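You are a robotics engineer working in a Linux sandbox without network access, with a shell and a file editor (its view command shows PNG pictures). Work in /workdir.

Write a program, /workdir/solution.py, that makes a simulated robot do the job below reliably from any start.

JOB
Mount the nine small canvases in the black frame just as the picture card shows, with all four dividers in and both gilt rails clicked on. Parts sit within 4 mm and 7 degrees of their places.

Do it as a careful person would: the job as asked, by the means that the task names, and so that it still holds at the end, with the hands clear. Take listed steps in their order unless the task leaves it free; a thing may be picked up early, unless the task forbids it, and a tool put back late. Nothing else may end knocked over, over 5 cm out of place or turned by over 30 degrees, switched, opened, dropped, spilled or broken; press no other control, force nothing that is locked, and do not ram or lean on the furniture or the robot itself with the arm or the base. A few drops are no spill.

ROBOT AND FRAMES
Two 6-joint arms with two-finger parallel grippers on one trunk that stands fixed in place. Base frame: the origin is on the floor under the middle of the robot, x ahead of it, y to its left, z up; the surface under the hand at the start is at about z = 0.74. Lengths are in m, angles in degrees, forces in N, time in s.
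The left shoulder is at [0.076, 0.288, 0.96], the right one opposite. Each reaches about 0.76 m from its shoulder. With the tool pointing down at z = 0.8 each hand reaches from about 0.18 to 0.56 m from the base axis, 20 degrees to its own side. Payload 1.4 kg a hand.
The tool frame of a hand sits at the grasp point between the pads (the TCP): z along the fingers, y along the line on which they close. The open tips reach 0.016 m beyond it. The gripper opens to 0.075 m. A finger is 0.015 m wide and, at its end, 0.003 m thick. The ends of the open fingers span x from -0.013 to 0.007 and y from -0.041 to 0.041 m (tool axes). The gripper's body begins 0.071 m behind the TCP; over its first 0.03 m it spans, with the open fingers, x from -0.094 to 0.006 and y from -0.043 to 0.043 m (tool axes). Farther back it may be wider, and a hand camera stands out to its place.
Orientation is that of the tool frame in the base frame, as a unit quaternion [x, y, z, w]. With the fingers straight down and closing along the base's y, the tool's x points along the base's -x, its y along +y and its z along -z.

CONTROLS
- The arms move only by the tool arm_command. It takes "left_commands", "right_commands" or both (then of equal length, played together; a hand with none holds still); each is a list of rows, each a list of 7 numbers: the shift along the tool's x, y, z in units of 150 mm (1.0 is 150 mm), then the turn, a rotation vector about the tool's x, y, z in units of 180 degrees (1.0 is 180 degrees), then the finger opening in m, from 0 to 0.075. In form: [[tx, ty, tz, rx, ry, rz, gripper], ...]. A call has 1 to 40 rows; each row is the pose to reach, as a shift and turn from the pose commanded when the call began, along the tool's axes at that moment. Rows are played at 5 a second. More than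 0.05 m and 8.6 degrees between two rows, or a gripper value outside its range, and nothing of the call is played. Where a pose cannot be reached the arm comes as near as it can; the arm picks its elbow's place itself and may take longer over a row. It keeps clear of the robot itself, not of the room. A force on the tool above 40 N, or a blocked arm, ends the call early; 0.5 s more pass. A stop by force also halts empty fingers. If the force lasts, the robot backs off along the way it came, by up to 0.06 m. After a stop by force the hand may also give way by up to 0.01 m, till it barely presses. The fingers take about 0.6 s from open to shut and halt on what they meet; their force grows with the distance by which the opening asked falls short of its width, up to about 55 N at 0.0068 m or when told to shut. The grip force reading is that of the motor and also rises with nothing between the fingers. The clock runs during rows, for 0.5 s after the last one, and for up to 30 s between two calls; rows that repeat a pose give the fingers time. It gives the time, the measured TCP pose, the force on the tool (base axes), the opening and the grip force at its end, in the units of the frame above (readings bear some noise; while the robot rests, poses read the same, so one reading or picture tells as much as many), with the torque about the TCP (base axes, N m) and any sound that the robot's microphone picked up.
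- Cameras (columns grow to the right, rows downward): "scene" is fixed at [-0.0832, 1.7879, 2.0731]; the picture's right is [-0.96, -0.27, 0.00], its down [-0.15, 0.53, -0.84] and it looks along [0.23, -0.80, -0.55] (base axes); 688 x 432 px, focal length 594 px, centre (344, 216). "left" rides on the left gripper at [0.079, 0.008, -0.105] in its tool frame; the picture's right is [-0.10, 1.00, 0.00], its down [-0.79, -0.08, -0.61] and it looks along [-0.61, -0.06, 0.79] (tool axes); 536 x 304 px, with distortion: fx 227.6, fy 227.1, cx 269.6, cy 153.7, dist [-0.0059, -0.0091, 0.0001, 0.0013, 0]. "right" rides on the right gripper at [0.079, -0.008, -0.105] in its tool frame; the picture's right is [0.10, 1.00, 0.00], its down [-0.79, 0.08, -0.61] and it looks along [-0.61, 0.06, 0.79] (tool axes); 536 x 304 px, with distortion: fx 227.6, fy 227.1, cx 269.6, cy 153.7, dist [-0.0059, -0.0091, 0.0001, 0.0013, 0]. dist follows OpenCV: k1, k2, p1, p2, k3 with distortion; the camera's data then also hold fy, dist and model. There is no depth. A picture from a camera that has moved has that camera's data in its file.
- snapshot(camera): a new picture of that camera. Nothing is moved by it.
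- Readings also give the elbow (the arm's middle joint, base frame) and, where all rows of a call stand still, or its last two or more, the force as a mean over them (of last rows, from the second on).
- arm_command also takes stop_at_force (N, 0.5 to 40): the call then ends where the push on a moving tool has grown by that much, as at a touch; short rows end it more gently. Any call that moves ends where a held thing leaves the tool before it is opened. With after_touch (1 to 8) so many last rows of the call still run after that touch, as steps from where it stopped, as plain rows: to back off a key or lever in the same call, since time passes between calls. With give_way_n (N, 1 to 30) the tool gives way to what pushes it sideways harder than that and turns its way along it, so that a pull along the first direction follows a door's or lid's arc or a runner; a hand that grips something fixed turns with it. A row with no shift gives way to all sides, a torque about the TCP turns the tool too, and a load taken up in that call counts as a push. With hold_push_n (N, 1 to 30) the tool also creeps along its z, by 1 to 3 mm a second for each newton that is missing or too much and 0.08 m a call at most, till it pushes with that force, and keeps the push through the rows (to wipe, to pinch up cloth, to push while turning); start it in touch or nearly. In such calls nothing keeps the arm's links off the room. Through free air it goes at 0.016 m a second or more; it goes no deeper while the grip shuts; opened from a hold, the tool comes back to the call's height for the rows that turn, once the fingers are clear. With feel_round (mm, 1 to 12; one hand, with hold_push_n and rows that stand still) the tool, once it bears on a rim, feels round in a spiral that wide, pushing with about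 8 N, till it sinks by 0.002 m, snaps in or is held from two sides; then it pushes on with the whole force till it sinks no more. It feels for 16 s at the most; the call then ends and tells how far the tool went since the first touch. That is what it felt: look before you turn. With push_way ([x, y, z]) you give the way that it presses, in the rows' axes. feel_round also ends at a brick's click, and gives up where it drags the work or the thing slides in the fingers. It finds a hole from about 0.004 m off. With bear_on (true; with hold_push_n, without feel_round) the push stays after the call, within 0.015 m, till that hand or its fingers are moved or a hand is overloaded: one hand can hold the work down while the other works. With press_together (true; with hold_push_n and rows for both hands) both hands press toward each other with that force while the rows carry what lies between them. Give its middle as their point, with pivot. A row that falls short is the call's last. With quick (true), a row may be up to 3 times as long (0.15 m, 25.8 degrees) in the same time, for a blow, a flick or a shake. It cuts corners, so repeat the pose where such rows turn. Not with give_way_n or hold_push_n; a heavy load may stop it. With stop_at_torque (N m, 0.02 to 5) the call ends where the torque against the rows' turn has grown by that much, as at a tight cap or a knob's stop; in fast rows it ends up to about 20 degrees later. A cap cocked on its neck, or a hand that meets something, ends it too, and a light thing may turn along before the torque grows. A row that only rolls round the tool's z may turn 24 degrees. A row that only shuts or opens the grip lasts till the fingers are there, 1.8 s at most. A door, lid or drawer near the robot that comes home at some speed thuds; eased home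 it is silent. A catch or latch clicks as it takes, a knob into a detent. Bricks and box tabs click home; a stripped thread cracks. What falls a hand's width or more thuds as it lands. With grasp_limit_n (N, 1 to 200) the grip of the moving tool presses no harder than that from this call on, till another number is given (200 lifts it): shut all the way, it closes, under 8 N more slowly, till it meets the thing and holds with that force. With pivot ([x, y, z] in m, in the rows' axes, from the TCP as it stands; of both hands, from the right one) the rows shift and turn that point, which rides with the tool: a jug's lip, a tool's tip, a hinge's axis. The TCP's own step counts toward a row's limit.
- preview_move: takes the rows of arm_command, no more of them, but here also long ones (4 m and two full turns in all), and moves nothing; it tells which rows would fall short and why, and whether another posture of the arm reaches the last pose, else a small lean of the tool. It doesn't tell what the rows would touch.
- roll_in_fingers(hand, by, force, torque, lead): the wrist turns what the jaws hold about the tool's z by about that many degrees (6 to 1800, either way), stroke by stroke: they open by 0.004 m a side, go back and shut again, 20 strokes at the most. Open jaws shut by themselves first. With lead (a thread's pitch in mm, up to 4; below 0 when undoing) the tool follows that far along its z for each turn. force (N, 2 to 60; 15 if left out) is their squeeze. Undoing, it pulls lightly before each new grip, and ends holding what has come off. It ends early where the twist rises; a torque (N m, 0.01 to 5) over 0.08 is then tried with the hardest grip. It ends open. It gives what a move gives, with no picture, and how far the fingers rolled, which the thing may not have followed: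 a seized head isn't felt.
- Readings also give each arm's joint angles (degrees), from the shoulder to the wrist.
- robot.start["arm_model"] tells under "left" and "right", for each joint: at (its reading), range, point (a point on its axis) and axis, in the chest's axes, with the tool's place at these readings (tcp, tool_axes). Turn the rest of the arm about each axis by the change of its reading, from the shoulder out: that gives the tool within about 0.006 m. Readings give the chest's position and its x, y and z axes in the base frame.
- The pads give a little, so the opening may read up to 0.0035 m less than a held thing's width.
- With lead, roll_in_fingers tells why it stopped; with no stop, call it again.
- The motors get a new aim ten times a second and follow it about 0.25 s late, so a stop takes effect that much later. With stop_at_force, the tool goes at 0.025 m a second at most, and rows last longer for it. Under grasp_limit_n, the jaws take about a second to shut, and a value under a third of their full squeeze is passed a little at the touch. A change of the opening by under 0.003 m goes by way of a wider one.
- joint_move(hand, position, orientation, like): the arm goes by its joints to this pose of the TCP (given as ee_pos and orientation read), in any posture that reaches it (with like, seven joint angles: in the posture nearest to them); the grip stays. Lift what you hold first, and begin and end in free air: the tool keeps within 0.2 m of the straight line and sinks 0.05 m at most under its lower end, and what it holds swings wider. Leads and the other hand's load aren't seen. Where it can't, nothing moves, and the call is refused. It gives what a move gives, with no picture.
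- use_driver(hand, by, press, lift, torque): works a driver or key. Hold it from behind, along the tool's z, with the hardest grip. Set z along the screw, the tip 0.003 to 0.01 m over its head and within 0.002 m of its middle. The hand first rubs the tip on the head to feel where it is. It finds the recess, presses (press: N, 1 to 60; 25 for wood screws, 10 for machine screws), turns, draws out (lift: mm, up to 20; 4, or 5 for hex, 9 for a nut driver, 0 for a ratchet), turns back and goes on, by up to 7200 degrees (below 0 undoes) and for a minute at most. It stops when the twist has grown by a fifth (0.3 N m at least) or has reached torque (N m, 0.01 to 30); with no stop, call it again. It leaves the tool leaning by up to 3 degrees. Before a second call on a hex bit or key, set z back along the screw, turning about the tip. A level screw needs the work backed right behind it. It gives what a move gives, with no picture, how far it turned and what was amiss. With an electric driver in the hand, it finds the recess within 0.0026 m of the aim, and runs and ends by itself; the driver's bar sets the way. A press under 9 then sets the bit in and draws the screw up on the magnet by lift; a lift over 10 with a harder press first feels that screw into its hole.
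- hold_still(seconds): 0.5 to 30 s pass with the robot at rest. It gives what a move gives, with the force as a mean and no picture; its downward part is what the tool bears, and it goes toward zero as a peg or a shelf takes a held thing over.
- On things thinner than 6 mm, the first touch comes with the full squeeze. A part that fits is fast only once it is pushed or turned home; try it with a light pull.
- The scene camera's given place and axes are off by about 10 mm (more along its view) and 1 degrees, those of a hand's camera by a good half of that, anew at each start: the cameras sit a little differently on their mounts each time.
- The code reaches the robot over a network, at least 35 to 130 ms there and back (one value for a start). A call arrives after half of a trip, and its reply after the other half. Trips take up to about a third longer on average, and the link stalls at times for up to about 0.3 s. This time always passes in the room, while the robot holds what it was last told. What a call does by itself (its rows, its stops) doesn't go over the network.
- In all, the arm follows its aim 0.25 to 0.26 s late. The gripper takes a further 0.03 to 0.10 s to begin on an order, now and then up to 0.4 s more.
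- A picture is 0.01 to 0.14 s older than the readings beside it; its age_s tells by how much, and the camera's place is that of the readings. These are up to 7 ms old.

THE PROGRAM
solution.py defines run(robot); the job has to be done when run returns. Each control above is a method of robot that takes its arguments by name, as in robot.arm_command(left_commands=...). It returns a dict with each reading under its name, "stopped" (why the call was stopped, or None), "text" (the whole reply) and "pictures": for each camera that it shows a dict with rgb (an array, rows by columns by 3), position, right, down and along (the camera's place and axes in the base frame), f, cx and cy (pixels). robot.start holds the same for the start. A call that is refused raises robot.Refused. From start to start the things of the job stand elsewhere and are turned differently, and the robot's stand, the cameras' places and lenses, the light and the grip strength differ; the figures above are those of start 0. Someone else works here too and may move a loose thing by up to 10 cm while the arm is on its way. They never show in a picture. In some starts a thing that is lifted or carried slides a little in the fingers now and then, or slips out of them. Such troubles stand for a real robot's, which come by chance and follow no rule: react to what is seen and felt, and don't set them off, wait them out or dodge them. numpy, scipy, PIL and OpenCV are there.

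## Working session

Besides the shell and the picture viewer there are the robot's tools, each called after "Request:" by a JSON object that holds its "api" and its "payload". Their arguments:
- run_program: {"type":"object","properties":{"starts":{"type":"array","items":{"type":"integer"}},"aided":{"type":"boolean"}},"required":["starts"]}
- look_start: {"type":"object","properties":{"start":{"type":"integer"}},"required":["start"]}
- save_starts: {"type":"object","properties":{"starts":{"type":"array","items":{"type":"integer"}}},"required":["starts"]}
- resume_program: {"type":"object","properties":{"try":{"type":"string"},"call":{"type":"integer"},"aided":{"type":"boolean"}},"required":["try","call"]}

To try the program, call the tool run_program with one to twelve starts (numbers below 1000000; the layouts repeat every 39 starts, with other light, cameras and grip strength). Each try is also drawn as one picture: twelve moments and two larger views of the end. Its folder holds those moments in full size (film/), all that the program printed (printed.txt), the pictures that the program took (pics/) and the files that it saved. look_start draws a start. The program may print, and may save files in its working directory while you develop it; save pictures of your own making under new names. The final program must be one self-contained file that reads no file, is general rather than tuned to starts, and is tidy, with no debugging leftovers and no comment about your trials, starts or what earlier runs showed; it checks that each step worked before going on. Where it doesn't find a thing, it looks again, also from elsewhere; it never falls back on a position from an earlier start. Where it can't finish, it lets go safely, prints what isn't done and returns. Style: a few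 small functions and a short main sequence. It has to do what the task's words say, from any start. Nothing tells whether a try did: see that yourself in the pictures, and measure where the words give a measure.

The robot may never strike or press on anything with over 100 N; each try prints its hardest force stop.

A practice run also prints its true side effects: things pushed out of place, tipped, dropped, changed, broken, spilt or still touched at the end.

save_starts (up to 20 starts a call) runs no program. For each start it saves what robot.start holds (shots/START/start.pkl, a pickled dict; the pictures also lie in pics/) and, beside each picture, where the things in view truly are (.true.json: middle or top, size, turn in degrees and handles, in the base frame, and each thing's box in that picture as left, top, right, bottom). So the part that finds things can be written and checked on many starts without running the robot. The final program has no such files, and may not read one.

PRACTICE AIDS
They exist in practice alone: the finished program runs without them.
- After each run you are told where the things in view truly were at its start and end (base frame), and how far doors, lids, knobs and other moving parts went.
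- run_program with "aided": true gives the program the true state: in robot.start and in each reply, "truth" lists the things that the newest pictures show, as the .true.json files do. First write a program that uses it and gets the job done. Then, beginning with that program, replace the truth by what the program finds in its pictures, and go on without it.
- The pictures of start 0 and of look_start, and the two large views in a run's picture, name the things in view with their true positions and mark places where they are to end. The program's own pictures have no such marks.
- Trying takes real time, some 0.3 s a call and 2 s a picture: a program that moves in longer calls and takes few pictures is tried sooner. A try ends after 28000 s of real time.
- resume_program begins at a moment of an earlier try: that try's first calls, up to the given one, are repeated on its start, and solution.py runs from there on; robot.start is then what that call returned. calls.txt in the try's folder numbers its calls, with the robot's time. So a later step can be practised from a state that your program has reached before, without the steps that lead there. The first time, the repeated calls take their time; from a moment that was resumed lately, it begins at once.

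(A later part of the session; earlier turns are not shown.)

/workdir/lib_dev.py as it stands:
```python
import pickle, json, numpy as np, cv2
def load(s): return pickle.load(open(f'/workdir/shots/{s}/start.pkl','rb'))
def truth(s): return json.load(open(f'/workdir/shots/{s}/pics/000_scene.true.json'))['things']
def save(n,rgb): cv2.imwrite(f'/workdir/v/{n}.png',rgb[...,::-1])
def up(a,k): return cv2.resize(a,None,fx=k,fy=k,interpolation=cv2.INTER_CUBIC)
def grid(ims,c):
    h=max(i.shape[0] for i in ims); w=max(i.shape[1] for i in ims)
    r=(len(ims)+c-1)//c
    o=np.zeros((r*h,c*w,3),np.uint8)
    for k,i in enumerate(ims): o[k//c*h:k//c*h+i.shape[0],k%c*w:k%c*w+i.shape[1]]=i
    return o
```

```bash
cd /workdir; cat >> lib_dev.py <<'E'
def alltruth(s):
    out=[]
    for c in ('scene','left','right'):
        for t in json.load(open(f'/workdir/shots/{s}/pics/000_{c}.true.json'))['things']:
            if not any(o['name']==t['name'] and o['centre']==t['centre'] for o in out): out.append(t)
    return out
E
python3 -c "
from lib_dev import *
names=set()
for s in range(39):
    T=alltruth(s)
    names|={t['name'] for t in T}
    f=[t for t in T if t['name']=='floater frame'][0]
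    d=[(t['name'][0],t['centre'][0],t['centre'][1],t['yaw']) for t in T if 'divider' in t['name']]
    r=[(t['centre'][0],t['centre'][1],t['yaw']) for t in T if 'gilt' in t['name']]
    c=np.array([t['centre'] for t in T if 'canvas' in t['name']])
    print(s,'F',f['centre'],f['yaw'],'C',len(c),c.min(0)[:2],c.max(0)[:2],'R',r); print('     D',d)
print(names)
"
```

```text
0 F [0.464, -0.027, 0.751] -89.0 C 8 [ 0.334 -0.473] [ 0.694 -0.222] R [(0.385, 0.329, -87.0), (0.591, 0.388, -136.0)]
     D [('s', 0.474, 0.272, -90.0), ('l', 0.474, 0.228, -90.0), ('s', 0.474, 0.184, -90.0), ('l', 0.474, 0.14, -90.0)]
1 F [0.443, -0.124, 0.751] -90.0 C 9 [ 0.267 -0.568] [ 0.631 -0.235] R [(0.384, 0.252, -89.0), (0.458, 0.341, 64.0)]
     D [('s', 0.437, 0.168, -90.0), ('l', 0.437, 0.124, -90.0), ('s', 0.437, 0.08, -90.0), ('l', 0.437, 0.036, -90.0)]
2 F [0.469, 0.017, 0.751] -92.0 C 9 [ 0.332 -0.428] [ 0.705 -0.156] R [(0.427, 0.381, -92.0), (0.5, 0.483, -87.0)]
     D [('s', 0.483, 0.318, -95.0), ('l', 0.48, 0.274, -95.0), ('s', 0.476, 0.23, -95.0), ('l', 0.473, 0.186, -95.0)]
3 F [0.538, -0.135, 0.751] -90.0 C 9 [ 0.395 -0.571] [ 0.795 -0.309] R [(0.476, 0.223, -96.0), (0.509, 0.341, -104.0)]
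     D [('s', 0.518, 0.161, -96.0), ('l', 0.513, 0.117, -96.0), ('s', 0.509, 0.073, -96.0), ('l', 0.505, 0.029, -96.0)]
4 F [0.428, 0.018, 0.751] -94.0 C 8 [ 0.238 -0.429] [ 0.636 -0.033] R [(0.41, 0.507, -86.0), (0.32, 0.435, 79.0)]
     D [('s', 0.312, 0.332, -80.0), ('l', 0.32, 0.289, -80.0), ('s', 0.328, 0.246, -80.0), ('l', 0.336, 0.202, -80.0), ('d', 0.324, 0.267, -80.0)]
5 F [0.368, -0.053, 0.751] -91.0 C 9 [ 0.219 -0.494] [ 0.676 -0.194] R [(0.335, 0.343, -85.0), (0.436, 0.447, 101.0)]
     D [('s', 0.407, 0.258, -83.0), ('l', 0.413, 0.214, -83.0), ('s', 0.418, 0.17, -83.0), ('l', 0.424, 0.127, -83.0)]
6 F [0.476, -0.047, 0.751] 171.0 C 9 [ 0.271 -0.398] [ 0.59  -0.015] R [(0.441, 0.137, 97.0), (0.615, 0.444, -39.0)]
     D [('s', 0.37, 0.342, -89.0), ('l', 0.371, 0.298, -89.0), ('s', 0.372, 0.254, -89.0), ('l', 0.373, 0.21, -89.0)]
7 F [0.34, -0.037, 0.751] 178.0 C 9 [ 0.232 -0.502] [ 0.545 -0.213] R [(0.479, 0.328, -82.0), (0.337, 0.405, -99.0)]
     D [('s', 0.387, 0.261, -92.0), ('l', 0.386, 0.217, -92.0), ('s', 0.384, 0.173, -92.0), ('l', 0.382, 0.13, -92.0)]
8 F [0.392, 0.069, 0.751] -86.0 C 9 [ 0.271 -0.37 ] [ 0.607 -0.099] R [(0.426, 0.434, -90.0), (0.434, 0.516, -114.0)]
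     D [('s', 0.438, 0.366, -90.0), ('l', 0.438, 0.322, -90.0), ('s', 0.438, 0.278, -90.0), ('l', 0.438, 0.234, -90.0)]
9 F [0.524, -0.042, 0.751] -100.0 C 9 [ 0.305 -0.48 ] [0.698 0.063] R [(0.55, 0.388, -80.0), (0.434, 0.331, -93.0)]
     D [('s', 0.488, 0.266, -90.0), ('l', 0.488, 0.222, -90.0), ('s', 0.488, 0.178, -90.0), ('l', 0.488, 0.134, -90.0)]
10 F [0.419, 0.069, 0.751] -93.0 C 9 [ 0.238 -0.392] [0.641 0.012] R [(0.488, 0.477, 101.0), (0.356, 0.554, -88.0)]
     D [('s', 0.43, 0.369, -91.0), ('l', 0.429, 0.325, -91.0), ('s', 0.428, 0.281, -91.0), ('l', 0.427, 0.237, -91.0)]
11 F [0.438, 0.015, 0.751] -90.0 C 9 [ 0.261 -0.414] [ 0.637 -0.01 ] R [(0.393, 0.378, -89.0), (0.523, 0.428, 87.0)]
     D [('s', 0.447, 0.309, -93.0), ('l', 0.445, 0.265, -93.0), ('s', 0.443, 0.221, -93.0), ('l', 0.441, 0.177, -93.0)]
12 F [0.452, -0.09, 0.751] -95.0 C 9 [ 0.373 -0.541] [ 0.702 -0.103] R [(0.545, 0.401, 85.0), (0.543, 0.337, -85.0)]
     D [('s', 0.544, 0.242, -114.0), ('l', 0.527, 0.202, -114.0), ('s', 0.509, 0.162, -114.0), ('l', 0.492, 0.121, -114.0)]
13 F [0.445, 0.026, 0.751] 91.0 C 9 [ 0.256 -0.43 ] [ 0.641 -0.157] R [(0.597, 0.381, 81.0), (0.435, 0.468, -111.0)]
     D [('s', 0.438, 0.316, -90.0), ('l', 0.438, 0.272, -90.0), ('s', 0.438, 0.228, -90.0), ('l', 0.438, 0.184, -90.0)]
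14 F [0.474, -0.09, 0.751] -88.0 C 9 [ 0.366 -0.497] [ 0.725 -0.054] R [(0.564, 0.269, -93.0), (0.427, 0.341, -100.0)]
     D [('s', 0.533, 0.216, -89.0), ('l', 0.534, 0.172, -89.0), ('s', 0.535, 0.128, -89.0), ('l', 0.535, 0.084, -89.0)]
15 F [0.462, -0.134, 0.751] -85.0 C 9 [ 0.27  -0.583] [ 0.709 -0.198] R [(0.416, 0.315, 83.0), (0.55, 0.24, 85.0)]
     D [('s', 0.392, 0.175, -88.0), ('l', 0.394, 0.131, -88.0), ('s', 0.396, 0.087, -88.0), ('l', 0.398, 0.043, -88.0)]
16 F [0.514, 0.02, 0.751] -93.0 C 9 [ 0.329 -0.444] [ 0.682 -0.014] R [(0.519, 0.393, -95.0), (0.551, 0.472, -82.0)]
     D [('s', 0.482, 0.324, -91.0), ('l', 0.481, 0.28, -91.0), ('s', 0.48, 0.236, -91.0), ('l', 0.479, 0.192, -91.0)]
17 F [0.438, -0.085, 0.751] -90.0 C 9 [ 0.282 -0.458] [ 0.659 -0.26 ] R [(0.445, 0.291, -89.0), (0.405, 0.391, 105.0)]
     D [('s', 0.356, 0.217, -94.0), ('l', 0.353, 0.173, -94.0), ('s', 0.35, 0.129, -94.0), ('l', 0.346, 0.085, -94.0)]
18 F [0.338, -0.042, 0.751] -90.0 C 9 [ 0.302 -0.478] [0.625 0.032] R [(0.455, 0.336, -76.0), (0.314, 0.432, 85.0)]
     D [('s', 0.46, 0.254, -90.0), ('l', 0.459, 0.21, -90.0), ('s', 0.459, 0.166, -90.0), ('l', 0.459, 0.122, -90.0)]
19 F [0.457, 0.074, 0.751] -90.0 C 9 [ 0.269 -0.374] [ 0.691 -0.052] R [(0.368, 0.424, 88.0), (0.388, 0.535, -65.0)]
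     D [('s', 0.438, 0.366, -90.0), ('l', 0.438, 0.322, -90.0), ('s', 0.438, 0.278, -90.0), ('l', 0.438, 0.234, -90.0)]
20 F [0.477, -0.03, 0.751] -92.0 C 9 [ 0.315 -0.511] [ 0.749 -0.206] R [(0.381, 0.346, -91.0), (0.556, 0.46, 79.0)]
     D [('s', 0.462, 0.265, -91.0), ('l', 0.461, 0.221, -91.0), ('s', 0.46, 0.177, -91.0), ('l', 0.459, 0.133, -91.0)]
21 F [0.493, -0.031, 0.751] -89.0 C 9 [ 0.315 -0.498] [ 0.658 -0.017] R [(0.383, 0.34, -101.0), (0.561, 0.434, 92.0)]
     D [('s', 0.471, 0.274, -91.0), ('l', 0.471, 0.23, -91.0), ('s', 0.47, 0.186, -91.0), ('l', 0.47, 0.142, -91.0)]
22 F [0.407, -0.145, 0.751] -91.0 C 9 [ 0.234 -0.555] [ 0.598 -0.109] R [(0.344, 0.231, -95.0), (0.294, 0.325, -102.0)]
     D [('s', 0.435, 0.161, -99.0), ('l', 0.428, 0.118, -99.0), ('s', 0.421, 0.074, -99.0), ('l', 0.415, 0.031, -99.0)]
23 F [0.388, -0.085, 0.751] -90.0 C 9 [ 0.212 -0.512] [ 0.608 -0.201] R [(0.369, 0.275, -89.0), (0.536, 0.375, -104.0)]
     D [('s', 0.383, 0.218, -91.0), ('l', 0.382, 0.174, -91.0), ('s', 0.381, 0.13, -91.0), ('l', 0.38, 0.086, -91.0)]
24 F [0.448, 0.006, 0.751] -80.0 C 9 [ 0.304 -0.443] [ 0.671 -0.197] R [(0.483, 0.384, -87.0), (0.415, 0.464, -114.0)]
     D [('s', 0.477, 0.319, -93.0), ('l', 0.475, 0.275, -93.0), ('s', 0.472, 0.231, -93.0), ('l', 0.47, 0.187, -93.0)]
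25 F [0.444, -0.053, 0.751] -91.0 C 9 [ 0.264 -0.457] [ 0.714 -0.188] R [(0.44, 0.446, 112.0), (0.576, 0.342, 88.0)]
     D [('s', 0.335, 0.265, -87.0), ('l', 0.337, 0.221, -87.0), ('s', 0.34, 0.177, -87.0), ('l', 0.343, 0.133, -87.0)]
26 F [0.458, 0.024, 0.751] -91.0 C 9 [ 0.267 -0.425] [ 0.563 -0.029] R [(0.363, 0.502, -88.0), (0.516, 0.414, -94.0)]
     D [('s', 0.489, 0.335, -106.0), ('l', 0.476, 0.293, -106.0), ('s', 0.464, 0.251, -106.0), ('l', 0.452, 0.209, -106.0)]
27 F [0.522, -0.029, 0.751] -87.0 C 9 [ 0.305 -0.508] [ 0.656 -0.063] R [(0.463, 0.351, -92.0), (0.518, 0.457, 101.0)]
     D [('s', 0.496, 0.268, -92.0), ('l', 0.495, 0.224, -92.0), ('s', 0.494, 0.18, -92.0), ('l', 0.492, 0.136, -92.0)]
28 F [0.572, 0.017, 0.751] -93.0 C 9 [ 0.361 -0.393] [ 0.756 -0.063] R [(0.538, 0.37, -90.0), (0.531, 0.463, -92.0)]
     D [('s', 0.536, 0.32, -94.0), ('l', 0.533, 0.276, -94.0), ('s', 0.529, 0.232, -94.0), ('l', 0.526, 0.188, -94.0)]
29 F [0.503, -0.15, 0.751] 88.0 C 9 [ 0.32  -0.579] [ 0.651 -0.249] R [(0.488, 0.22, -90.0), (0.435, 0.32, 50.0)]
     D [('s', 0.458, 0.173, -91.0), ('l', 0.457, 0.129, -91.0), ('s', 0.456, 0.085, -91.0), ('l', 0.455, 0.041, -91.0)]
30 F [0.584, -0.089, 0.751] 2.0 C 9 [ 0.377 -0.531] [ 0.678 -0.171] R [(0.578, 0.265, -86.0), (0.61, 0.37, 77.0)]
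     D [('s', 0.535, 0.212, -90.0), ('l', 0.535, 0.168, -90.0), ('s', 0.535, 0.124, -90.0), ('l', 0.535, 0.08, -90.0)]
31 F [0.484, 0.025, 0.751] -89.0 C 9 [ 0.329 -0.44 ] [ 0.619 -0.153] R [(0.488, 0.37, -90.0), (0.484, 0.459, 61.0)]
     D [('s', 0.471, 0.326, -90.0), ('l', 0.471, 0.282, -90.0), ('s', 0.471, 0.238, -90.0), ('l', 0.472, 0.194, -90.0)]
32 F [0.442, 0.016, 0.751] -88.0 C 9 [ 0.252 -0.44 ] [ 0.614 -0.158] R [(0.438, 0.37, -90.0), (0.478, 0.446, -104.0)]
     D [('s', 0.455, 0.317, -97.0), ('l', 0.45, 0.273, -97.0), ('s', 0.444, 0.229, -97.0), ('l', 0.438, 0.186, -97.0)]
33 F [0.462, 0.02, 0.751] -92.0 C 9 [ 0.256 -0.404] [ 0.686 -0.166] R [(0.393, 0.371, -86.0), (0.502, 0.481, 60.0)]
     D [('s', 0.438, 0.316, -90.0), ('l', 0.438, 0.272, -90.0), ('s', 0.438, 0.228, -90.0), ('l', 0.438, 0.184, -90.0)]
34 F [0.432, -0.093, 0.751] -92.0 C 9 [ 0.254 -0.534] [ 0.704 -0.273] R [(0.364, 0.283, -87.0), (0.388, 0.363, -68.0)]
     D [('s', 0.456, 0.216, -95.0), ('l', 0.452, 0.173, -95.0), ('s', 0.449, 0.129, -95.0), ('l', 0.445, 0.085, -95.0)]
35 F [0.538, -0.035, 0.751] -90.0 C 9 [ 0.365 -0.491] [ 0.751 -0.043] R [(0.493, 0.413, 88.0), (0.547, 0.368, -92.0)]
     D [('s', 0.512, 0.301, -89.0), ('l', 0.513, 0.257, -89.0), ('s', 0.514, 0.213, -89.0), ('l', 0.515, 0.169, -89.0)]
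36 F [0.496, -0.134, 0.751] -85.0 C 9 [ 0.313 -0.546] [ 0.732 -0.197] R [(0.469, 0.234, -82.0), (0.539, 0.306, -75.0)]
     D [('s', 0.463, 0.168, -94.0), ('l', 0.46, 0.124, -94.0), ('s', 0.457, 0.08, -94.0), ('l', 0.455, 0.036, -94.0)]
37 F [0.388, -0.085, 0.751] -90.0 C 9 [ 0.203 -0.488] [ 0.57 -0.12] R [(0.374, 0.258, -91.0), (0.307, 0.34, -107.0)]
     D [('s', 0.363, 0.21, -88.0), ('l', 0.365, 0.166, -88.0), ('s', 0.366, 0.122, -88.0), ('l', 0.367, 0.078, -88.0)]
38 F [0.538, -0.085, 0.751] -90.0 C 9 [ 0.366 -0.491] [ 0.715 -0.144] R [(0.52, 0.271, -92.0), (0.476, 0.37, -84.0)]
     D [('s', 0.445, 0.215, -93.0), ('l', 0.442, 0.171, -93.0), ('s', 0.44, 0.127, -93.0), ('l', 0.438, 0.083, -93.0)]
{'lake canvas', 'moon canvas', 'barn canvas', 'field canvas', 'bird canvas', 'cloud canvas', 'divider rest', 'rimmed roller', 'tree canvas', 'short divider', 'long divider', 'sun canvas', 'floater frame', 'mountain canvas', 'gilt rail'}
```

```bash
cd /workdir; python3 -c "
from lib_dev import *
save('a',grid([load(s)['pictures']['left']['rgb'] for s in range(0,20)],4))
save('b',grid([load(s)['pictures']['scene']['rgb'] for s in range(9,21)],3))
print([t for t in alltruth(4) if 'rest' in t['name']])
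"
```

```text
[{'name': 'divider rest', 'centre': [0.324, 0.267, 0.746], 'size': [0.17, 0.14, 0.012], 'yaw': -80.0, 'tilt': 0, 'foot_top_z': [0.74, 0.752], 'box': [290, 252, 362, 313]}]
```

View /workdir/v/a.png

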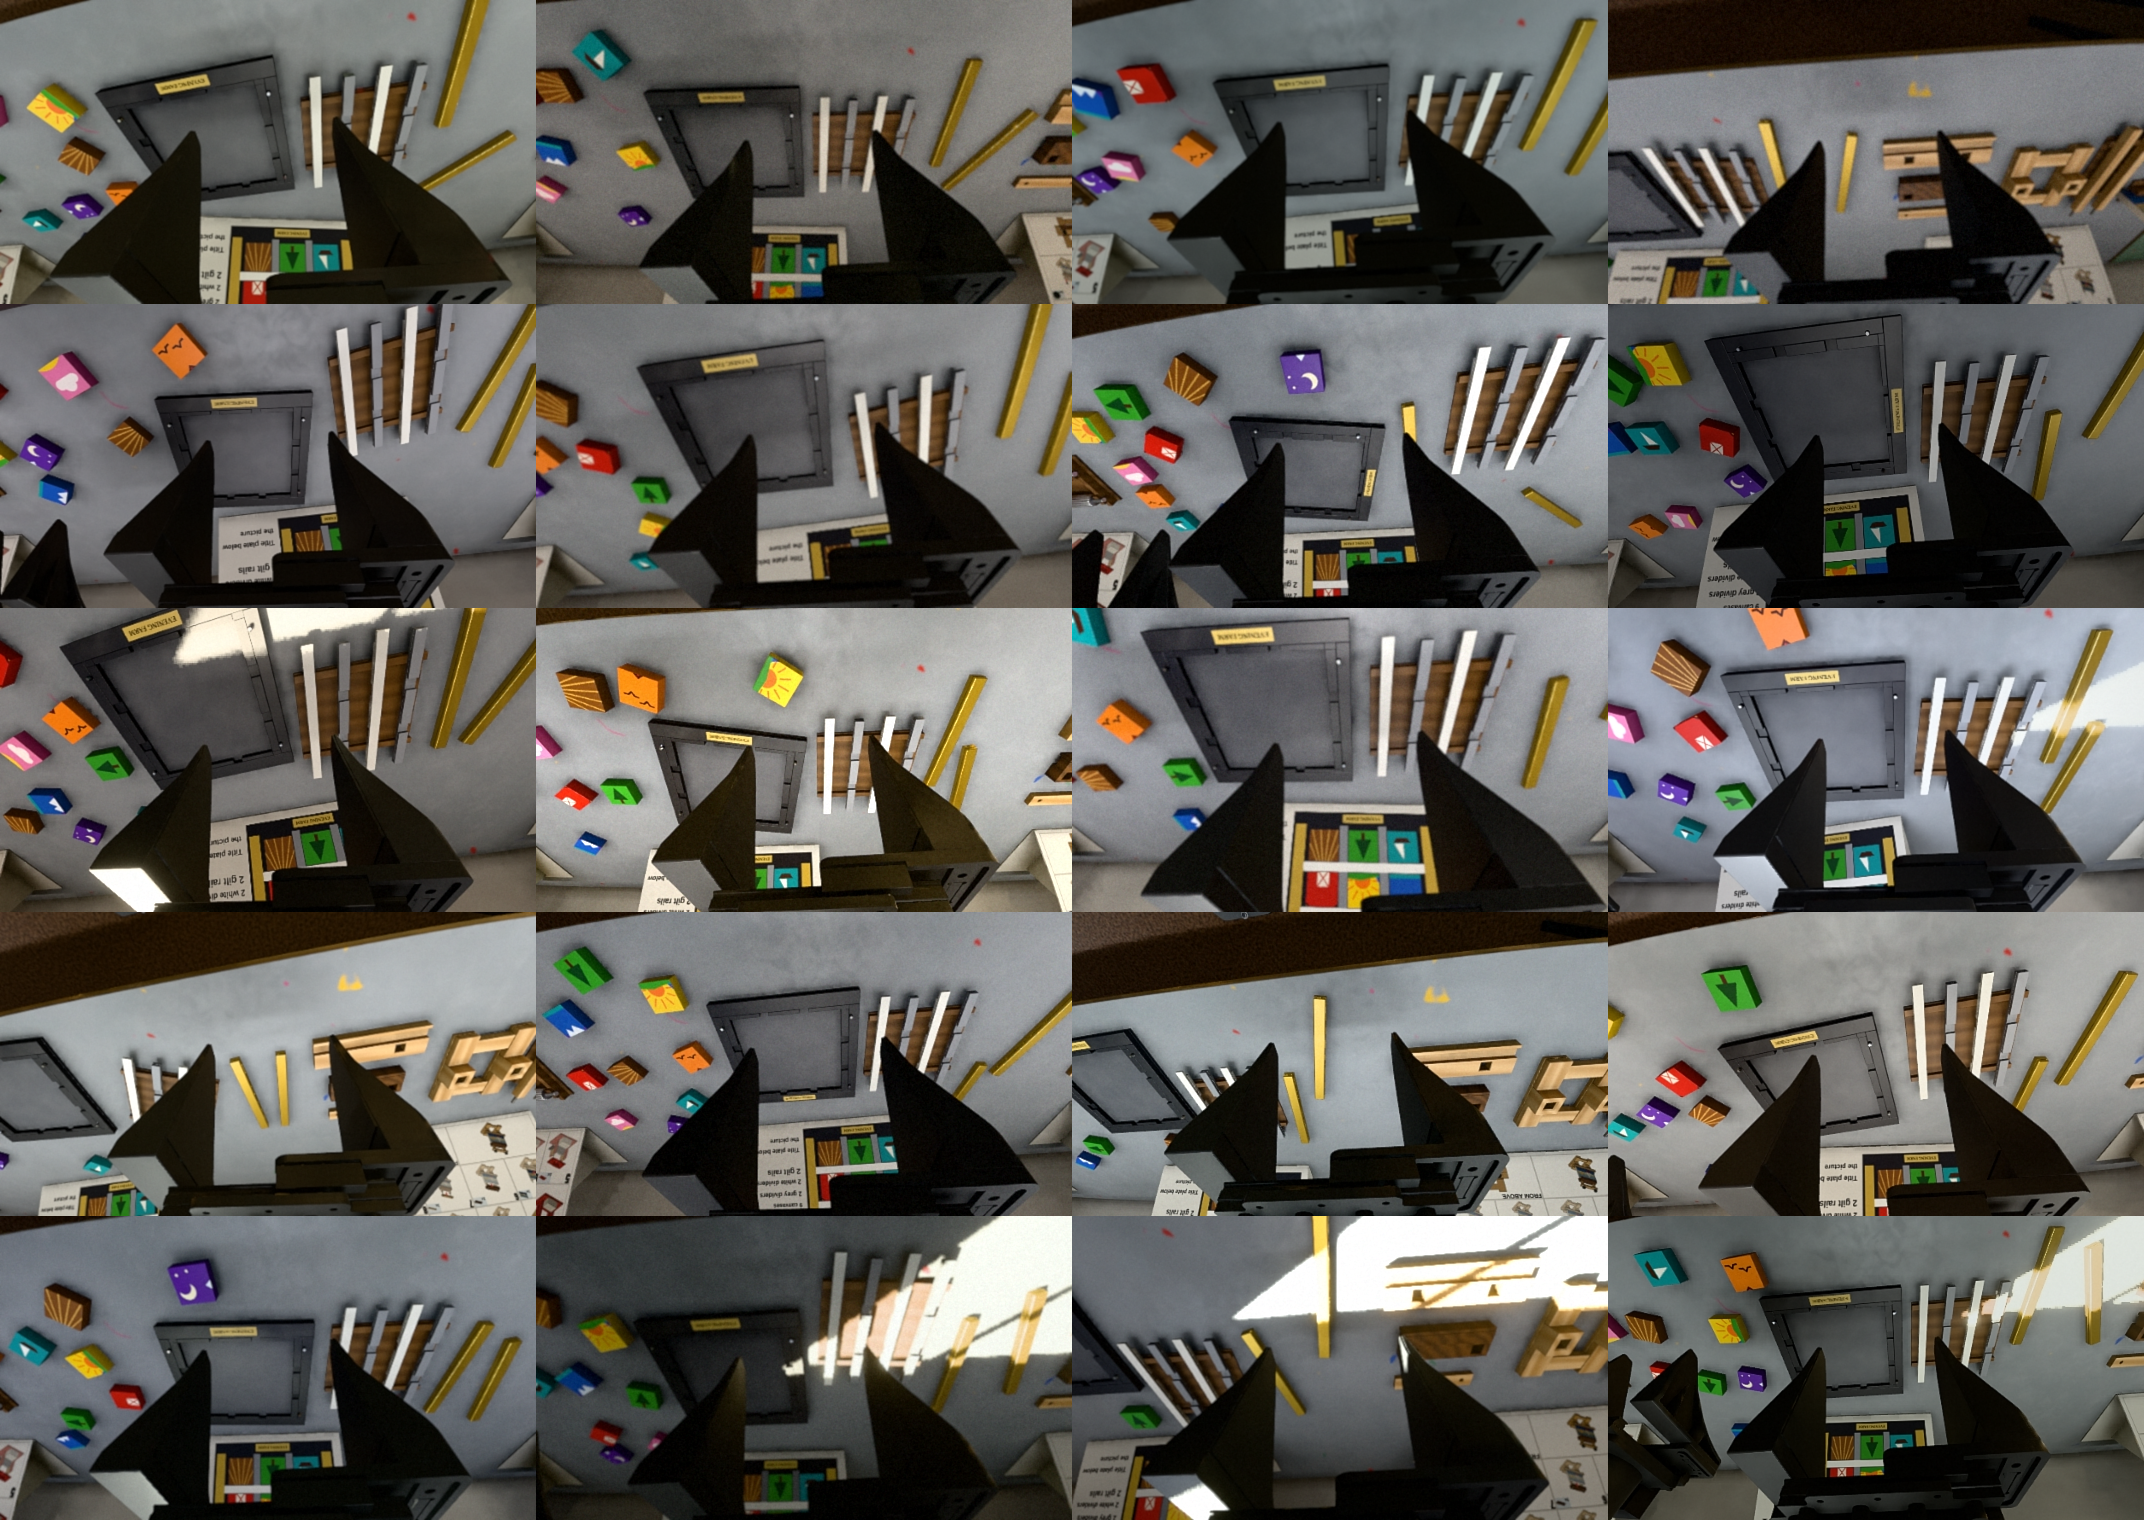

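View /workdir/v/b.png

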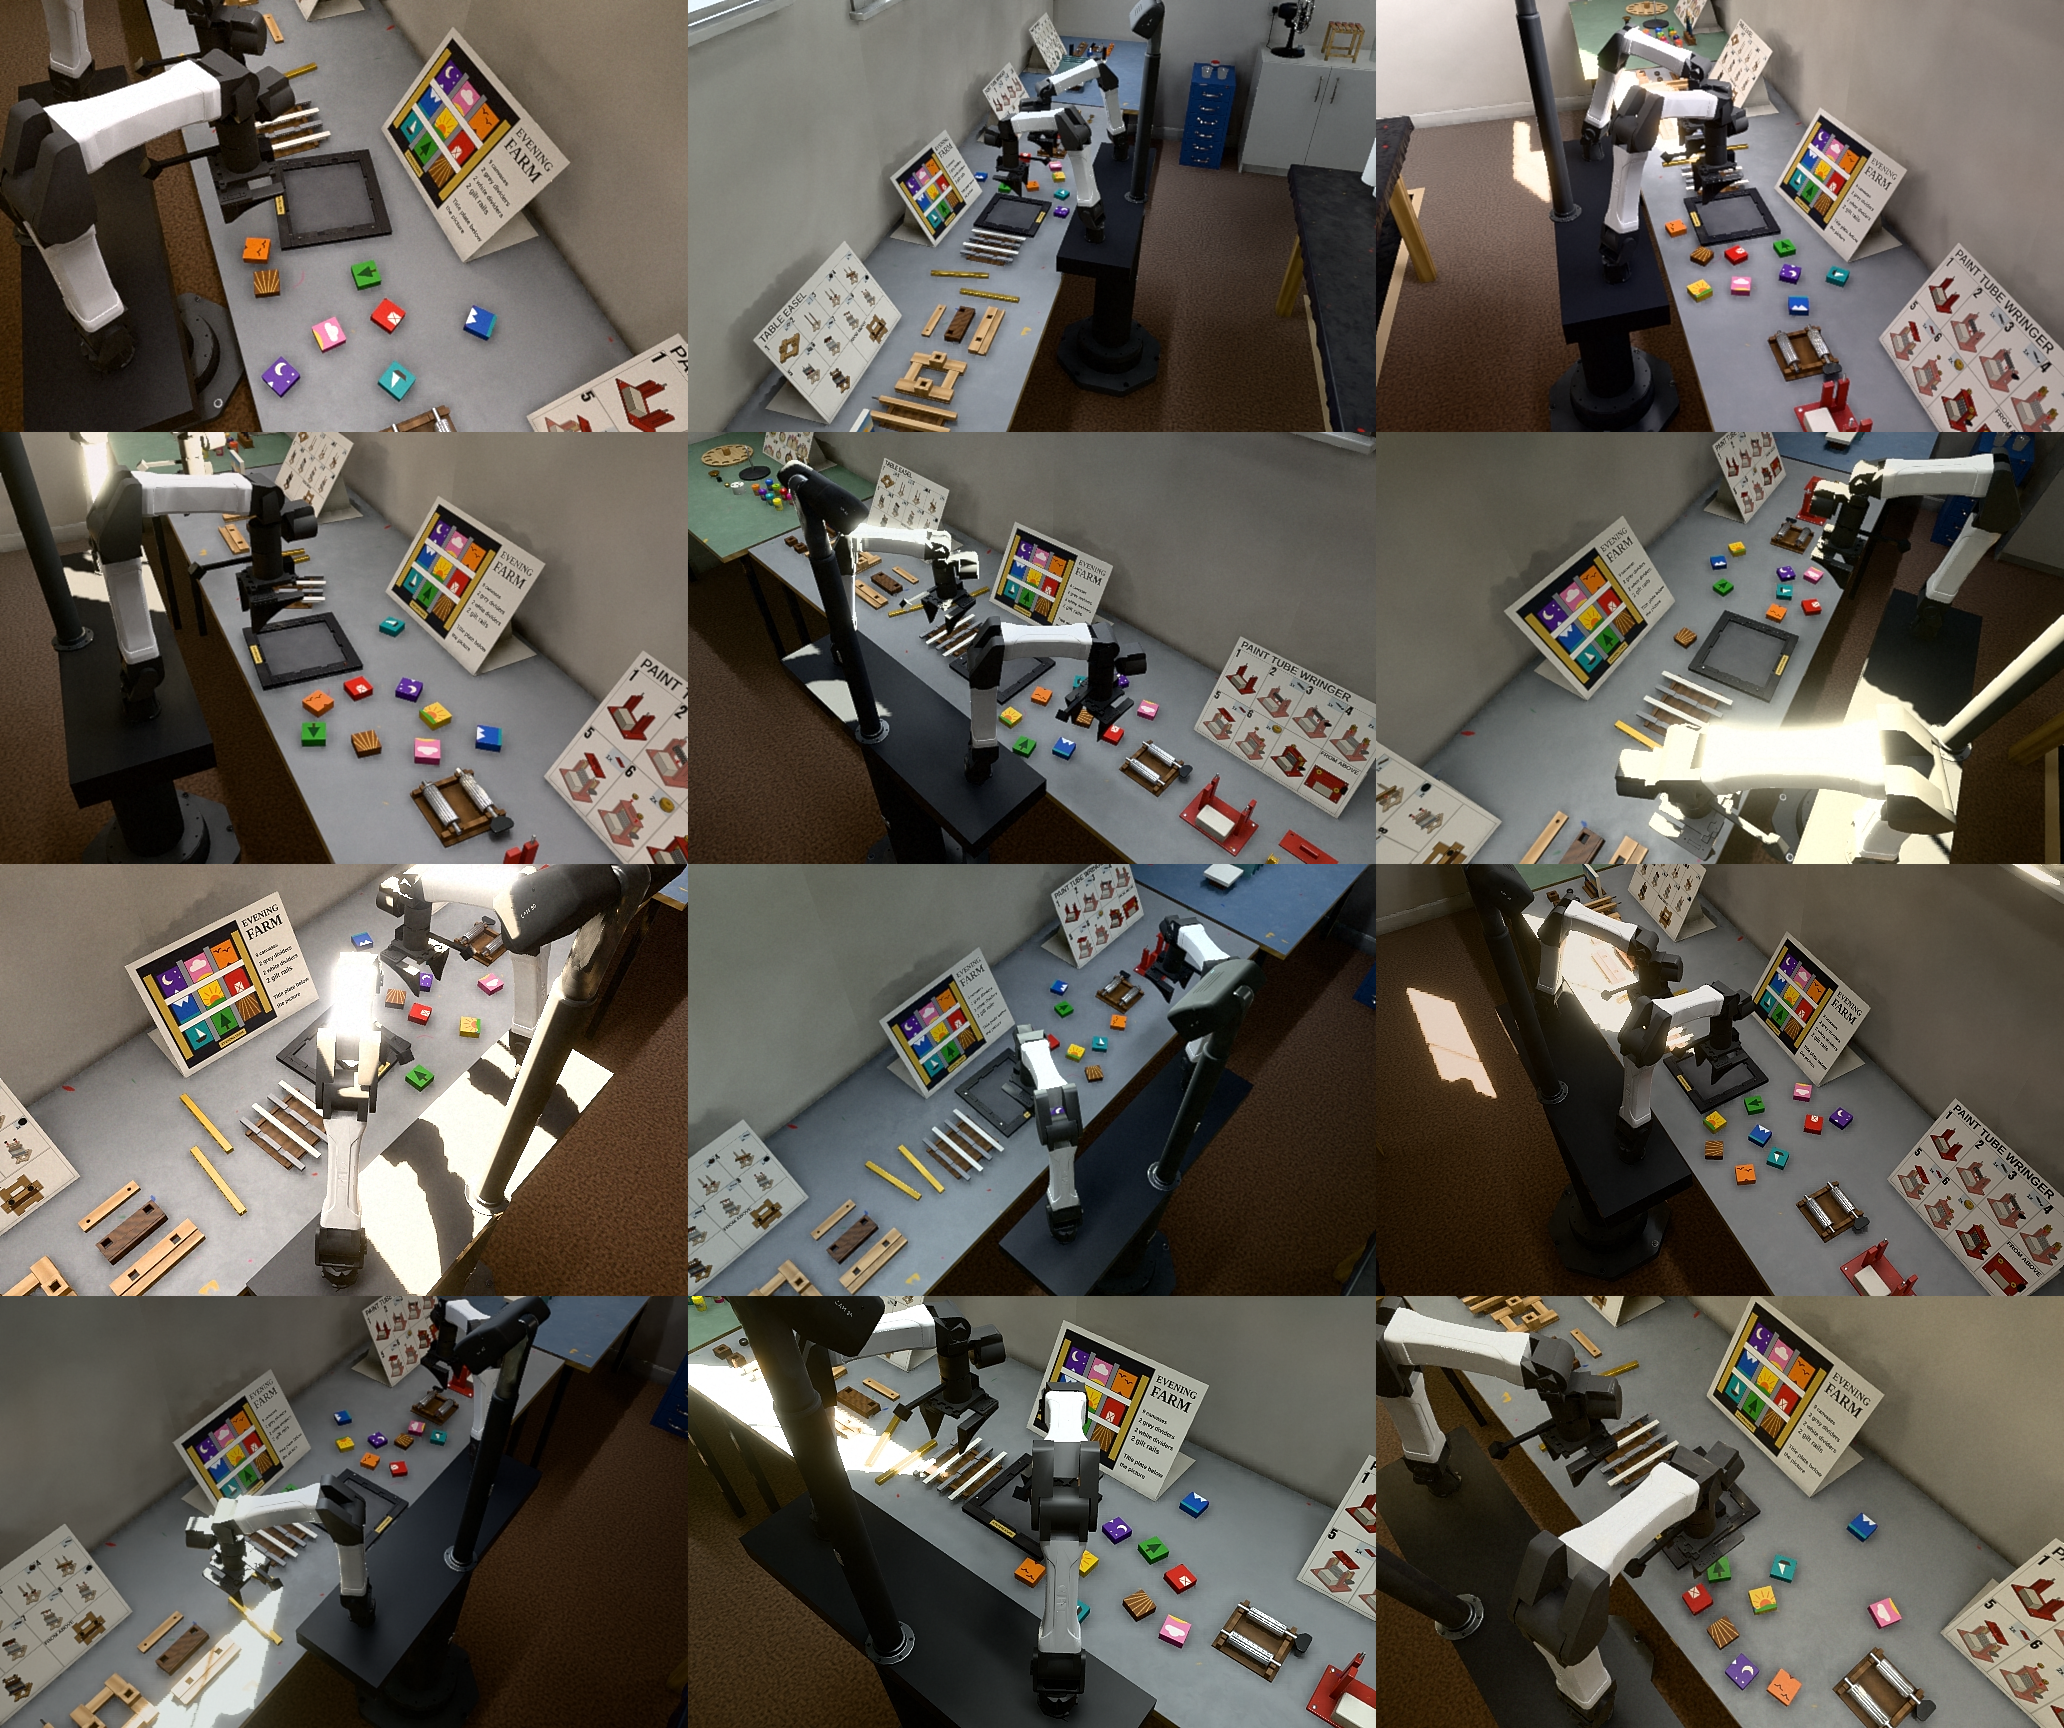

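```bash
cd /workdir; python3 -c "
from lib_dev import *
from scipy.spatial.transform import Rotation as Ro
for s in range(0,12):
  S=load(s)
  for h in ('left','right'):
    p=S['pictures'][h]; R=Ro.from_quat(S[h+'_orientation']).as_matrix()
    print(s,h,np.round(R.T@(p['position']-S[h+'_ee_pos']),4),np.round(R.T@p['along'],3),np.round(R.T@p['right'],3),p['f'],p['fy'],p['cx'],p['cy'],p['dist'])
"
cat > solution.py <<'E'
import numpy as np, pickle, os, time, sys
from scipy.spatial.transform import Rotation as Ro
def pose(r,h):
    T=np.eye(4); T[:3,:3]=Ro.from_quat(r[h+'_orientation']).as_matrix(); T[:3,3]=r[h+'_ee_pos']; return T
def down(p,yaw=0,pitch=0,roll=0):
    T=np.eye(4); T[:3,:3]=(Ro.from_euler('z',yaw,degrees=True)*Ro.from_euler('y',180-pitch,degrees=True)*Ro.from_euler('x',roll,degrees=True)).as_matrix(); T[:3,3]=p; return T
LOG=[]
def run(robot):
    print(os.getcwd(), os.listdir('.'), os.path.exists('/workdir/lib_dev.py'), [a for a in dir(robot) if a[0]!='_'])
    print(robot.start.get('truth'))
    cmd={h:pose(robot.start,h) for h in ('left','right')}
    def go(h,T,g=0.075,hold=2):
        D=np.linalg.inv(cmd[h])@T; rv=Ro.from_matrix(D[:3,:3]).as_rotvec(degrees=True)
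        n=int(max(np.linalg.norm(D[:3,3])/0.03,np.linalg.norm(rv)/7,1))+1
        rows=[list(D[:3,3]*min(k/n,1)/0.15)+list(rv*min(k/n,1)/180)+[g] for k in range(1,n+1+hold)]
        t=time.time()
        r=robot.arm_command(**{h+'_commands':rows}); cmd[h]=T
        E=np.linalg.inv(T)@pose(r,h)
        print(h,'err',np.round((pose(r,h)[:3,3]-T[:3,3])*1000,1),np.round(Ro.from_matrix(E[:3,:3]).as_rotvec(degrees=True),2),r['stopped'],list(r.get('pictures',{})),r[h+'_contact_force'],round(time.time()-t,2))
        return r
    def snap(h,r,T):
        t=time.time()
        s=robot.snapshot(camera=h); LOG.append(dict(h=h,r=r,s=s,T=T)); 
        if len(LOG)==1: print(r['text'],'\n--\n',s['text'],list(s),time.time()-t)
    F=np.array([0.443,-0.124,0.76])
    h='right'
    go('left',down([0.3,0.3,0.95]))
    for d,yaw,pitch in [((0,0,0.15),0,0),((0.02,0,0.1),0,-25),((0,0,0.06),0,0),((-0.09,0,0.03),0,0),((0.09,0,0.03),0,0),((0.06,0.09,0.03),0,0),((-0.06,0.09,0.03),0,0),((-0.06,-0.09,0.03),0,0),((0.06,-0.09,0.03),0,0),((0.06,0.09,0.03),80,0),((-0.03,0.09,0.03),80,0),((0,-0.09,0.03),-80,0),((-0.06,-0.09,0.03),-80,0)]:
        T=down(F+d,yaw,pitch); r=go(h,T,0.075); snap(h,r,T)
    go('right',down([0.3,-0.35,0.95]))
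    h='left'
    for p,yaw,pitch in [((0.437,0.1,0.86),0,0),((0.437,0.1,0.80),0,0),((0.37,0.1,0.79),0,0),((0.437,0.1,0.80),-80,0),((0.437,0.17,0.79),-80,0),((0.384,0.252,0.79),-80,0),((0.32,0.252,0.79),-80,0),((0.3,0.252,0.79),0,0)]:
        T=down(p,yaw,pitch); r=go(h,T,0.075); snap(h,r,T)
    pickle.dump(LOG,open('log.pkl','wb'))
E
```

```text
0 left [ 0.0792  0.0078 -0.1048] [-0.609 -0.062  0.791] [-0.099  0.995  0.002] 227.6 227.1 269.6 153.7 [-0.0059 -0.0091  0.0001  0.0013  0.    ]
0 right [ 0.0795 -0.0079 -0.105 ] [-0.609  0.058  0.791] [0.098 0.995 0.002] 227.6 227.1 269.6 153.7 [-0.0059 -0.0091  0.0001  0.0013  0.    ]
1 left [ 0.0792  0.0074 -0.105 ] [-0.609 -0.06   0.791] [-0.097  0.995  0.001] 227.6 227.1 269.6 153.7 [-0.0059 -0.0091  0.0001  0.0013  0.    ]
1 right [ 0.0786 -0.0073 -0.105 ] [-0.609  0.059  0.791] [0.097 0.995 0.   ] 227.6 227.1 269.6 153.7 [-0.0059 -0.0091  0.0001  0.0013  0.    ]
2 left [ 0.0801  0.0076 -0.1046] [-0.61  -0.059  0.79 ] [-0.096  0.995 -0.   ] 227.6 227.1 269.6 153.7 [-0.0059 -0.0091  0.0001  0.0013  0.    ]
2 right [ 0.0785 -0.0081 -0.1052] [-0.61   0.058  0.79 ] [0.098 0.995 0.003] 227.6 227.1 269.6 153.7 [-0.0059 -0.0091  0.0001  0.0013  0.    ]
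3 left [ 0.0789  0.0077 -0.1048] [-0.608 -0.061  0.792] [-0.098  0.995  0.001] 227.6 227.1 269.6 153.7 [-0.0059 -0.0091  0.0001  0.0013  0.    ]
3 right [ 0.0796 -0.0075 -0.1051] [-0.607  0.059  0.793] [0.097 0.995 0.   ] 227.6 227.1 269.6 153.7 [-0.0059 -0.0091  0.0001  0.0013  0.    ]
4 left [ 0.0792  0.0078 -0.1049] [-0.609 -0.06   0.791] [-0.098  0.995 -0.   ] 227.6 227.1 269.6 153.7 [-0.0059 -0.0091  0.0001  0.0013  0.    ]
4 right [ 0.0791 -0.0084 -0.105 ] [-0.609  0.059  0.791] [0.098 0.995 0.001] 227.6 227.1 269.6 153.7 [-0.0059 -0.0091  0.0001  0.0013  0.    ]
5 left [ 0.0793  0.0079 -0.1048] [-0.609 -0.061  0.791] [-0.097  0.995  0.002] 227.6 227.1 269.6 153.7 [-0.0059 -0.0091  0.0001  0.0013  0.    ]
5 right [ 0.08   -0.0082 -0.1049] [-0.609  0.057  0.791] [0.098 0.995 0.003] 227.6 227.1 269.6 153.7 [-0.0059 -0.0091  0.0001  0.0013  0.    ]
6 left [ 0.0792  0.0076 -0.1048] [-0.61  -0.058  0.79 ] [-0.097  0.995 -0.002] 227.6 227.1 269.6 153.7 [-0.0059 -0.0091  0.0001  0.0013  0.    ]
6 right [ 0.08   -0.0081 -0.105 ] [-0.611  0.059  0.79 ] [0.098 0.995 0.   ] 227.6 227.1 269.6 153.7 [-0.0059 -0.0091  0.0001  0.0013  0.    ]
7 left [ 0.0792  0.0073 -0.1048] [-0.61  -0.057  0.79 ] [-0.095  0.995 -0.002] 227.6 227.1 269.6 153.7 [-0.0059 -0.0091  0.0001  0.0013  0.    ]
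7 right [ 0.0788 -0.0078 -0.1049] [-0.611  0.061  0.789] [ 0.099  0.995 -0.   ] 227.6 227.1 269.6 153.7 [-0.0059 -0.0091  0.0001  0.0013  0.    ]
8 left [ 0.079   0.0079 -0.1052] [-0.608 -0.062  0.791] [-0.099  0.995  0.002] 227.6 227.1 269.6 153.7 [-0.0059 -0.0091  0.0001  0.0013  0.    ]
8 right [ 0.0783 -0.008  -0.1052] [-0.609  0.06   0.791] [ 0.098  0.995 -0.001] 227.6 227.1 269.6 153.7 [-0.0059 -0.0091  0.0001  0.0013  0.    ]
9 left [ 0.0792  0.0077 -0.1049] [-0.61  -0.059  0.79 ] [-0.098  0.995 -0.001] 227.6 227.1 269.6 153.7 [-0.0059 -0.0091  0.0001  0.0013  0.    ]
9 right [ 0.0796 -0.008  -0.1053] [-0.608  0.059  0.791] [0.097 0.995 0.001] 227.6 227.1 269.6 153.7 [-0.0059 -0.0091  0.0001  0.0013  0.    ]
10 left [ 0.079   0.0079 -0.1049] [-0.609 -0.06   0.791] [-0.097  0.995  0.001] 227.6 227.1 269.6 153.7 [-0.0059 -0.0091  0.0001  0.0013  0.    ]
10 right [ 0.0796 -0.0072 -0.105 ] [-0.609  0.06   0.791] [0.098 0.995 0.   ] 227.6 227.1 269.6 153.7 [-0.0059 -0.0091  0.0001  0.0013  0.    ]
11 left [ 0.079   0.0079 -0.105 ] [-0.609 -0.06   0.791] [-0.096  0.995  0.002] 227.6 227.1 269.6 153.7 [-0.0059 -0.0091  0.0001  0.0013  0.    ]
11 right [ 0.0797 -0.0081 -0.1051] [-0.608  0.06   0.792] [0.099 0.995 0.001] 227.6 227.1 269.6 153.7 [-0.0059 -0.0091  0.0001  0.0013  0.    ]
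```

Request:
{"api": "run_program", "payload": {"starts": [1], "aided": true}}

```text
start 1: the program ran to its end; ended at 58 s after 44 calls; force stops 0; side effects: none; picture: runs/004_start1/film.png
truly, at the start (base frame, m): floater frame middle [0.443, -0.124, 0.751], turned -90.0 degrees; short divider middle [0.437, 0.168, 0.757], turned -90.0 degrees; long divider middle [0.437, 0.124, 0.757], turned -90.0 degrees; short divider middle [0.437, 0.08, 0.757], turned -90.0 degrees; long divider middle [0.437, 0.036, 0.757], turned -90.0 degrees; moon canvas middle [0.631, -0.411, 0.751], turned -170.0 degrees; cloud canvas middle [0.539, -0.568, 0.751], turned -144.0 degrees; bird canvas middle [0.427, -0.568, 0.751], turned 170.0 degrees; mountain canvas middle [0.433, -0.475, 0.751], turned -107.0 degrees; sun canvas middle [0.449, -0.314, 0.751], turned 103.0 degrees; barn canvas middle [0.312, -0.461, 0.751], turned -3.0 degrees; lake canvas middle [0.267, -0.285, 0.751], turned 29.0 degrees; tree canvas middle [0.618, -0.235, 0.751], turned -18.0 degrees; field canvas middle [0.308, -0.384, 0.751], turned -3.0 degrees; gilt rail middle [0.384, 0.252, 0.747], turned -89.0 degrees; gilt rail middle [0.458, 0.341, 0.747], turned 64.0 degrees
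truly, at the end (base frame, m): floater frame middle [0.443, -0.124, 0.751], turned -90.0 degrees; short divider middle [0.437, 0.168, 0.757], turned -90.0 degrees; long divider middle [0.437, 0.124, 0.757], turned -90.0 degrees; short divider middle [0.437, 0.08, 0.757], turned -90.0 degrees; long divider middle [0.437, 0.036, 0.757], turned -90.0 degrees; moon canvas middle [0.631, -0.411, 0.751], turned -170.0 degrees; cloud canvas middle [0.539, -0.568, 0.751], turned -144.0 degrees; bird canvas middle [0.427, -0.568, 0.751], turned 170.0 degrees; mountain canvas middle [0.433, -0.475, 0.751], turned -107.0 degrees; sun canvas middle [0.449, -0.314, 0.751], turned 103.0 degrees; barn canvas middle [0.312, -0.461, 0.751], turned -3.0 degrees; lake canvas middle [0.267, -0.285, 0.751], turned 29.0 degrees; tree canvas middle [0.618, -0.235, 0.751], turned -18.0 degrees; field canvas middle [0.308, -0.384, 0.751], turned -3.0 degrees; gilt rail middle [0.42, 0.216, 0.747], turned -89.0 degrees; gilt rail middle [0.458, 0.341, 0.747], turned 64.0 degrees
01, 0.002]
left_contact_force: [0.0, -0.7, 1.2]
left_mean force: [0.29, -0.69, 0.78]
left_torque: [0.04, 0.03, 0.02]
left_finger_gap: 0.0751
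left_grip_force: 0.0
left_joint angles: [0.0, 2.7, 0.0, 108.5, 68.7, 90.1, -0.1]
left_elbow: [0.0919, 0.3001, 1.2238]
right_ee_pos: [0.4433, -0.1246, 0.912]
right_orientation: [-0.001, 1.0, 0.004, 0.004]
right_contact_force: [-1.7, -0.5, 0.2]
right_mean force: [-5.35, -2.65, -1.85]
right_torque: [0.04, -0.02, 0.02]
right_finger_gap: 0.0751
right_grip_force: 0.0
right_joint angles: [22.3, 45.3, 0.0, 56.9, 77.3, 89.8, 22.2]
right_elbow: [0.2519, -0.2211, 1.1457]
right joints allow a turn about the tool's z of: [90.0, -140.0]
chest position: [0.0002, 0.0001, 0.9601]
chest axes: [[1.0, 0.0, 0.0], [0.0, 1.0, 0.0], [0.0, 0.0, 1.0]] 
--
 taken ['stopped', 'text', 'taken', 'truth', 'pictures'] 0.9886598587036133
right err [-15.    0.9  38.5] [ -0.04 -19.04  -0.36] None [] [-6.5, -3.2, -1.0] 0.79
right err [-2.1 -1.1 29.8] [ -0.12 -18.06   0.12] None [] [2.8, 0.5, -0.6] 1.29
right err [12.1 -0.6  3.5] [ -0.   -18.06  -0.12] None [] [1.9, 0.8, -0.7] 1.3
right err [ 2.3  0.1 64.4] [  0.12 -19.     0.23] None [] [-3.4, -0.7, -0.9] 2.07
right err [ 4.3 -0.4 53.6] [ -0.35 -18.64  -0.12] None [] [-10.6, -7.7, -0.7] 1.3
right err [10.1 -1.8 11.3] [  0.12 -17.95  -0.12] None [] [2.2, 1.2, -0.5] 1.4
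right err [ 9.8 -1.  12.6] [  0.46 -18.3    0.12] None [] [1.9, 0.4, -0.5] 1.51
right err [ 4.7  0.2 53.5] [  0.23 -18.89   0.12] None [] [-2.7, -0.2, 0.0] 1.49
right err [ 5.2 -1.4 54.9] [18.3  -3.72  0.36] None [] [2.7, 2.0, 1.3] 2.37
right err [ 8.4 -1.  20.4] [17.61 -3.09 -0.14] None [] [2.1, 2.1, 0.2] 1.17
right err [ 6.6 -0.7 30.7] [-17.75  -3.43  -0.27] None [] [1.4, 0.5, -0.6] 3.6
right err [11.  -0.8 12.4] [-17.61  -3.09  -0.02] None [] [1.7, -0.3, -1.1] 1.06
right err [-35.6   0.1 -22.6] [  0.12 -18.19   0.35] None [] [-3.0, 3.0, -3.3] 2.29
left err [-0.6  2.   1.4] [ 0.23 -0.34  0.23] None [] [-2.6, 1.6, 0.3] 2.25
left err [-0.1  1.3  2.5] [ 0.23 -0.23  0.23] None [] [-0.9, 0.2, 0.1] 0.91
left err [ 0.2  2.2 -2.6] [-0.11  0.34  0.11] None [] [2.1, -0.7, -0.6] 1.06
left err [0.5 0.7 1.4] [-0.38 -0.28 -0.3 ] None [] [-2.5, 1.1, 1.2] 2.34
left err [-0.8 -0.3 -2.3] [ 0.15  0.18 -0.14] None [] [1.7, -1.0, -1.2] 1.23
left err [-1.  -0.6 -1.3] [0.22 0.26 0.02] None [] [2.4, -0.5, -0.5] 1.27
left err [-0.5  1.  -1.5] [0.07 0.09 0.02] None [] [2.2, -0.5, -0.8] 1.27
left err [-0.6 -0.4 -1.3] [0.   0.46 0.34] None [] [1.1, -0.9, -1.5] 2.79
```

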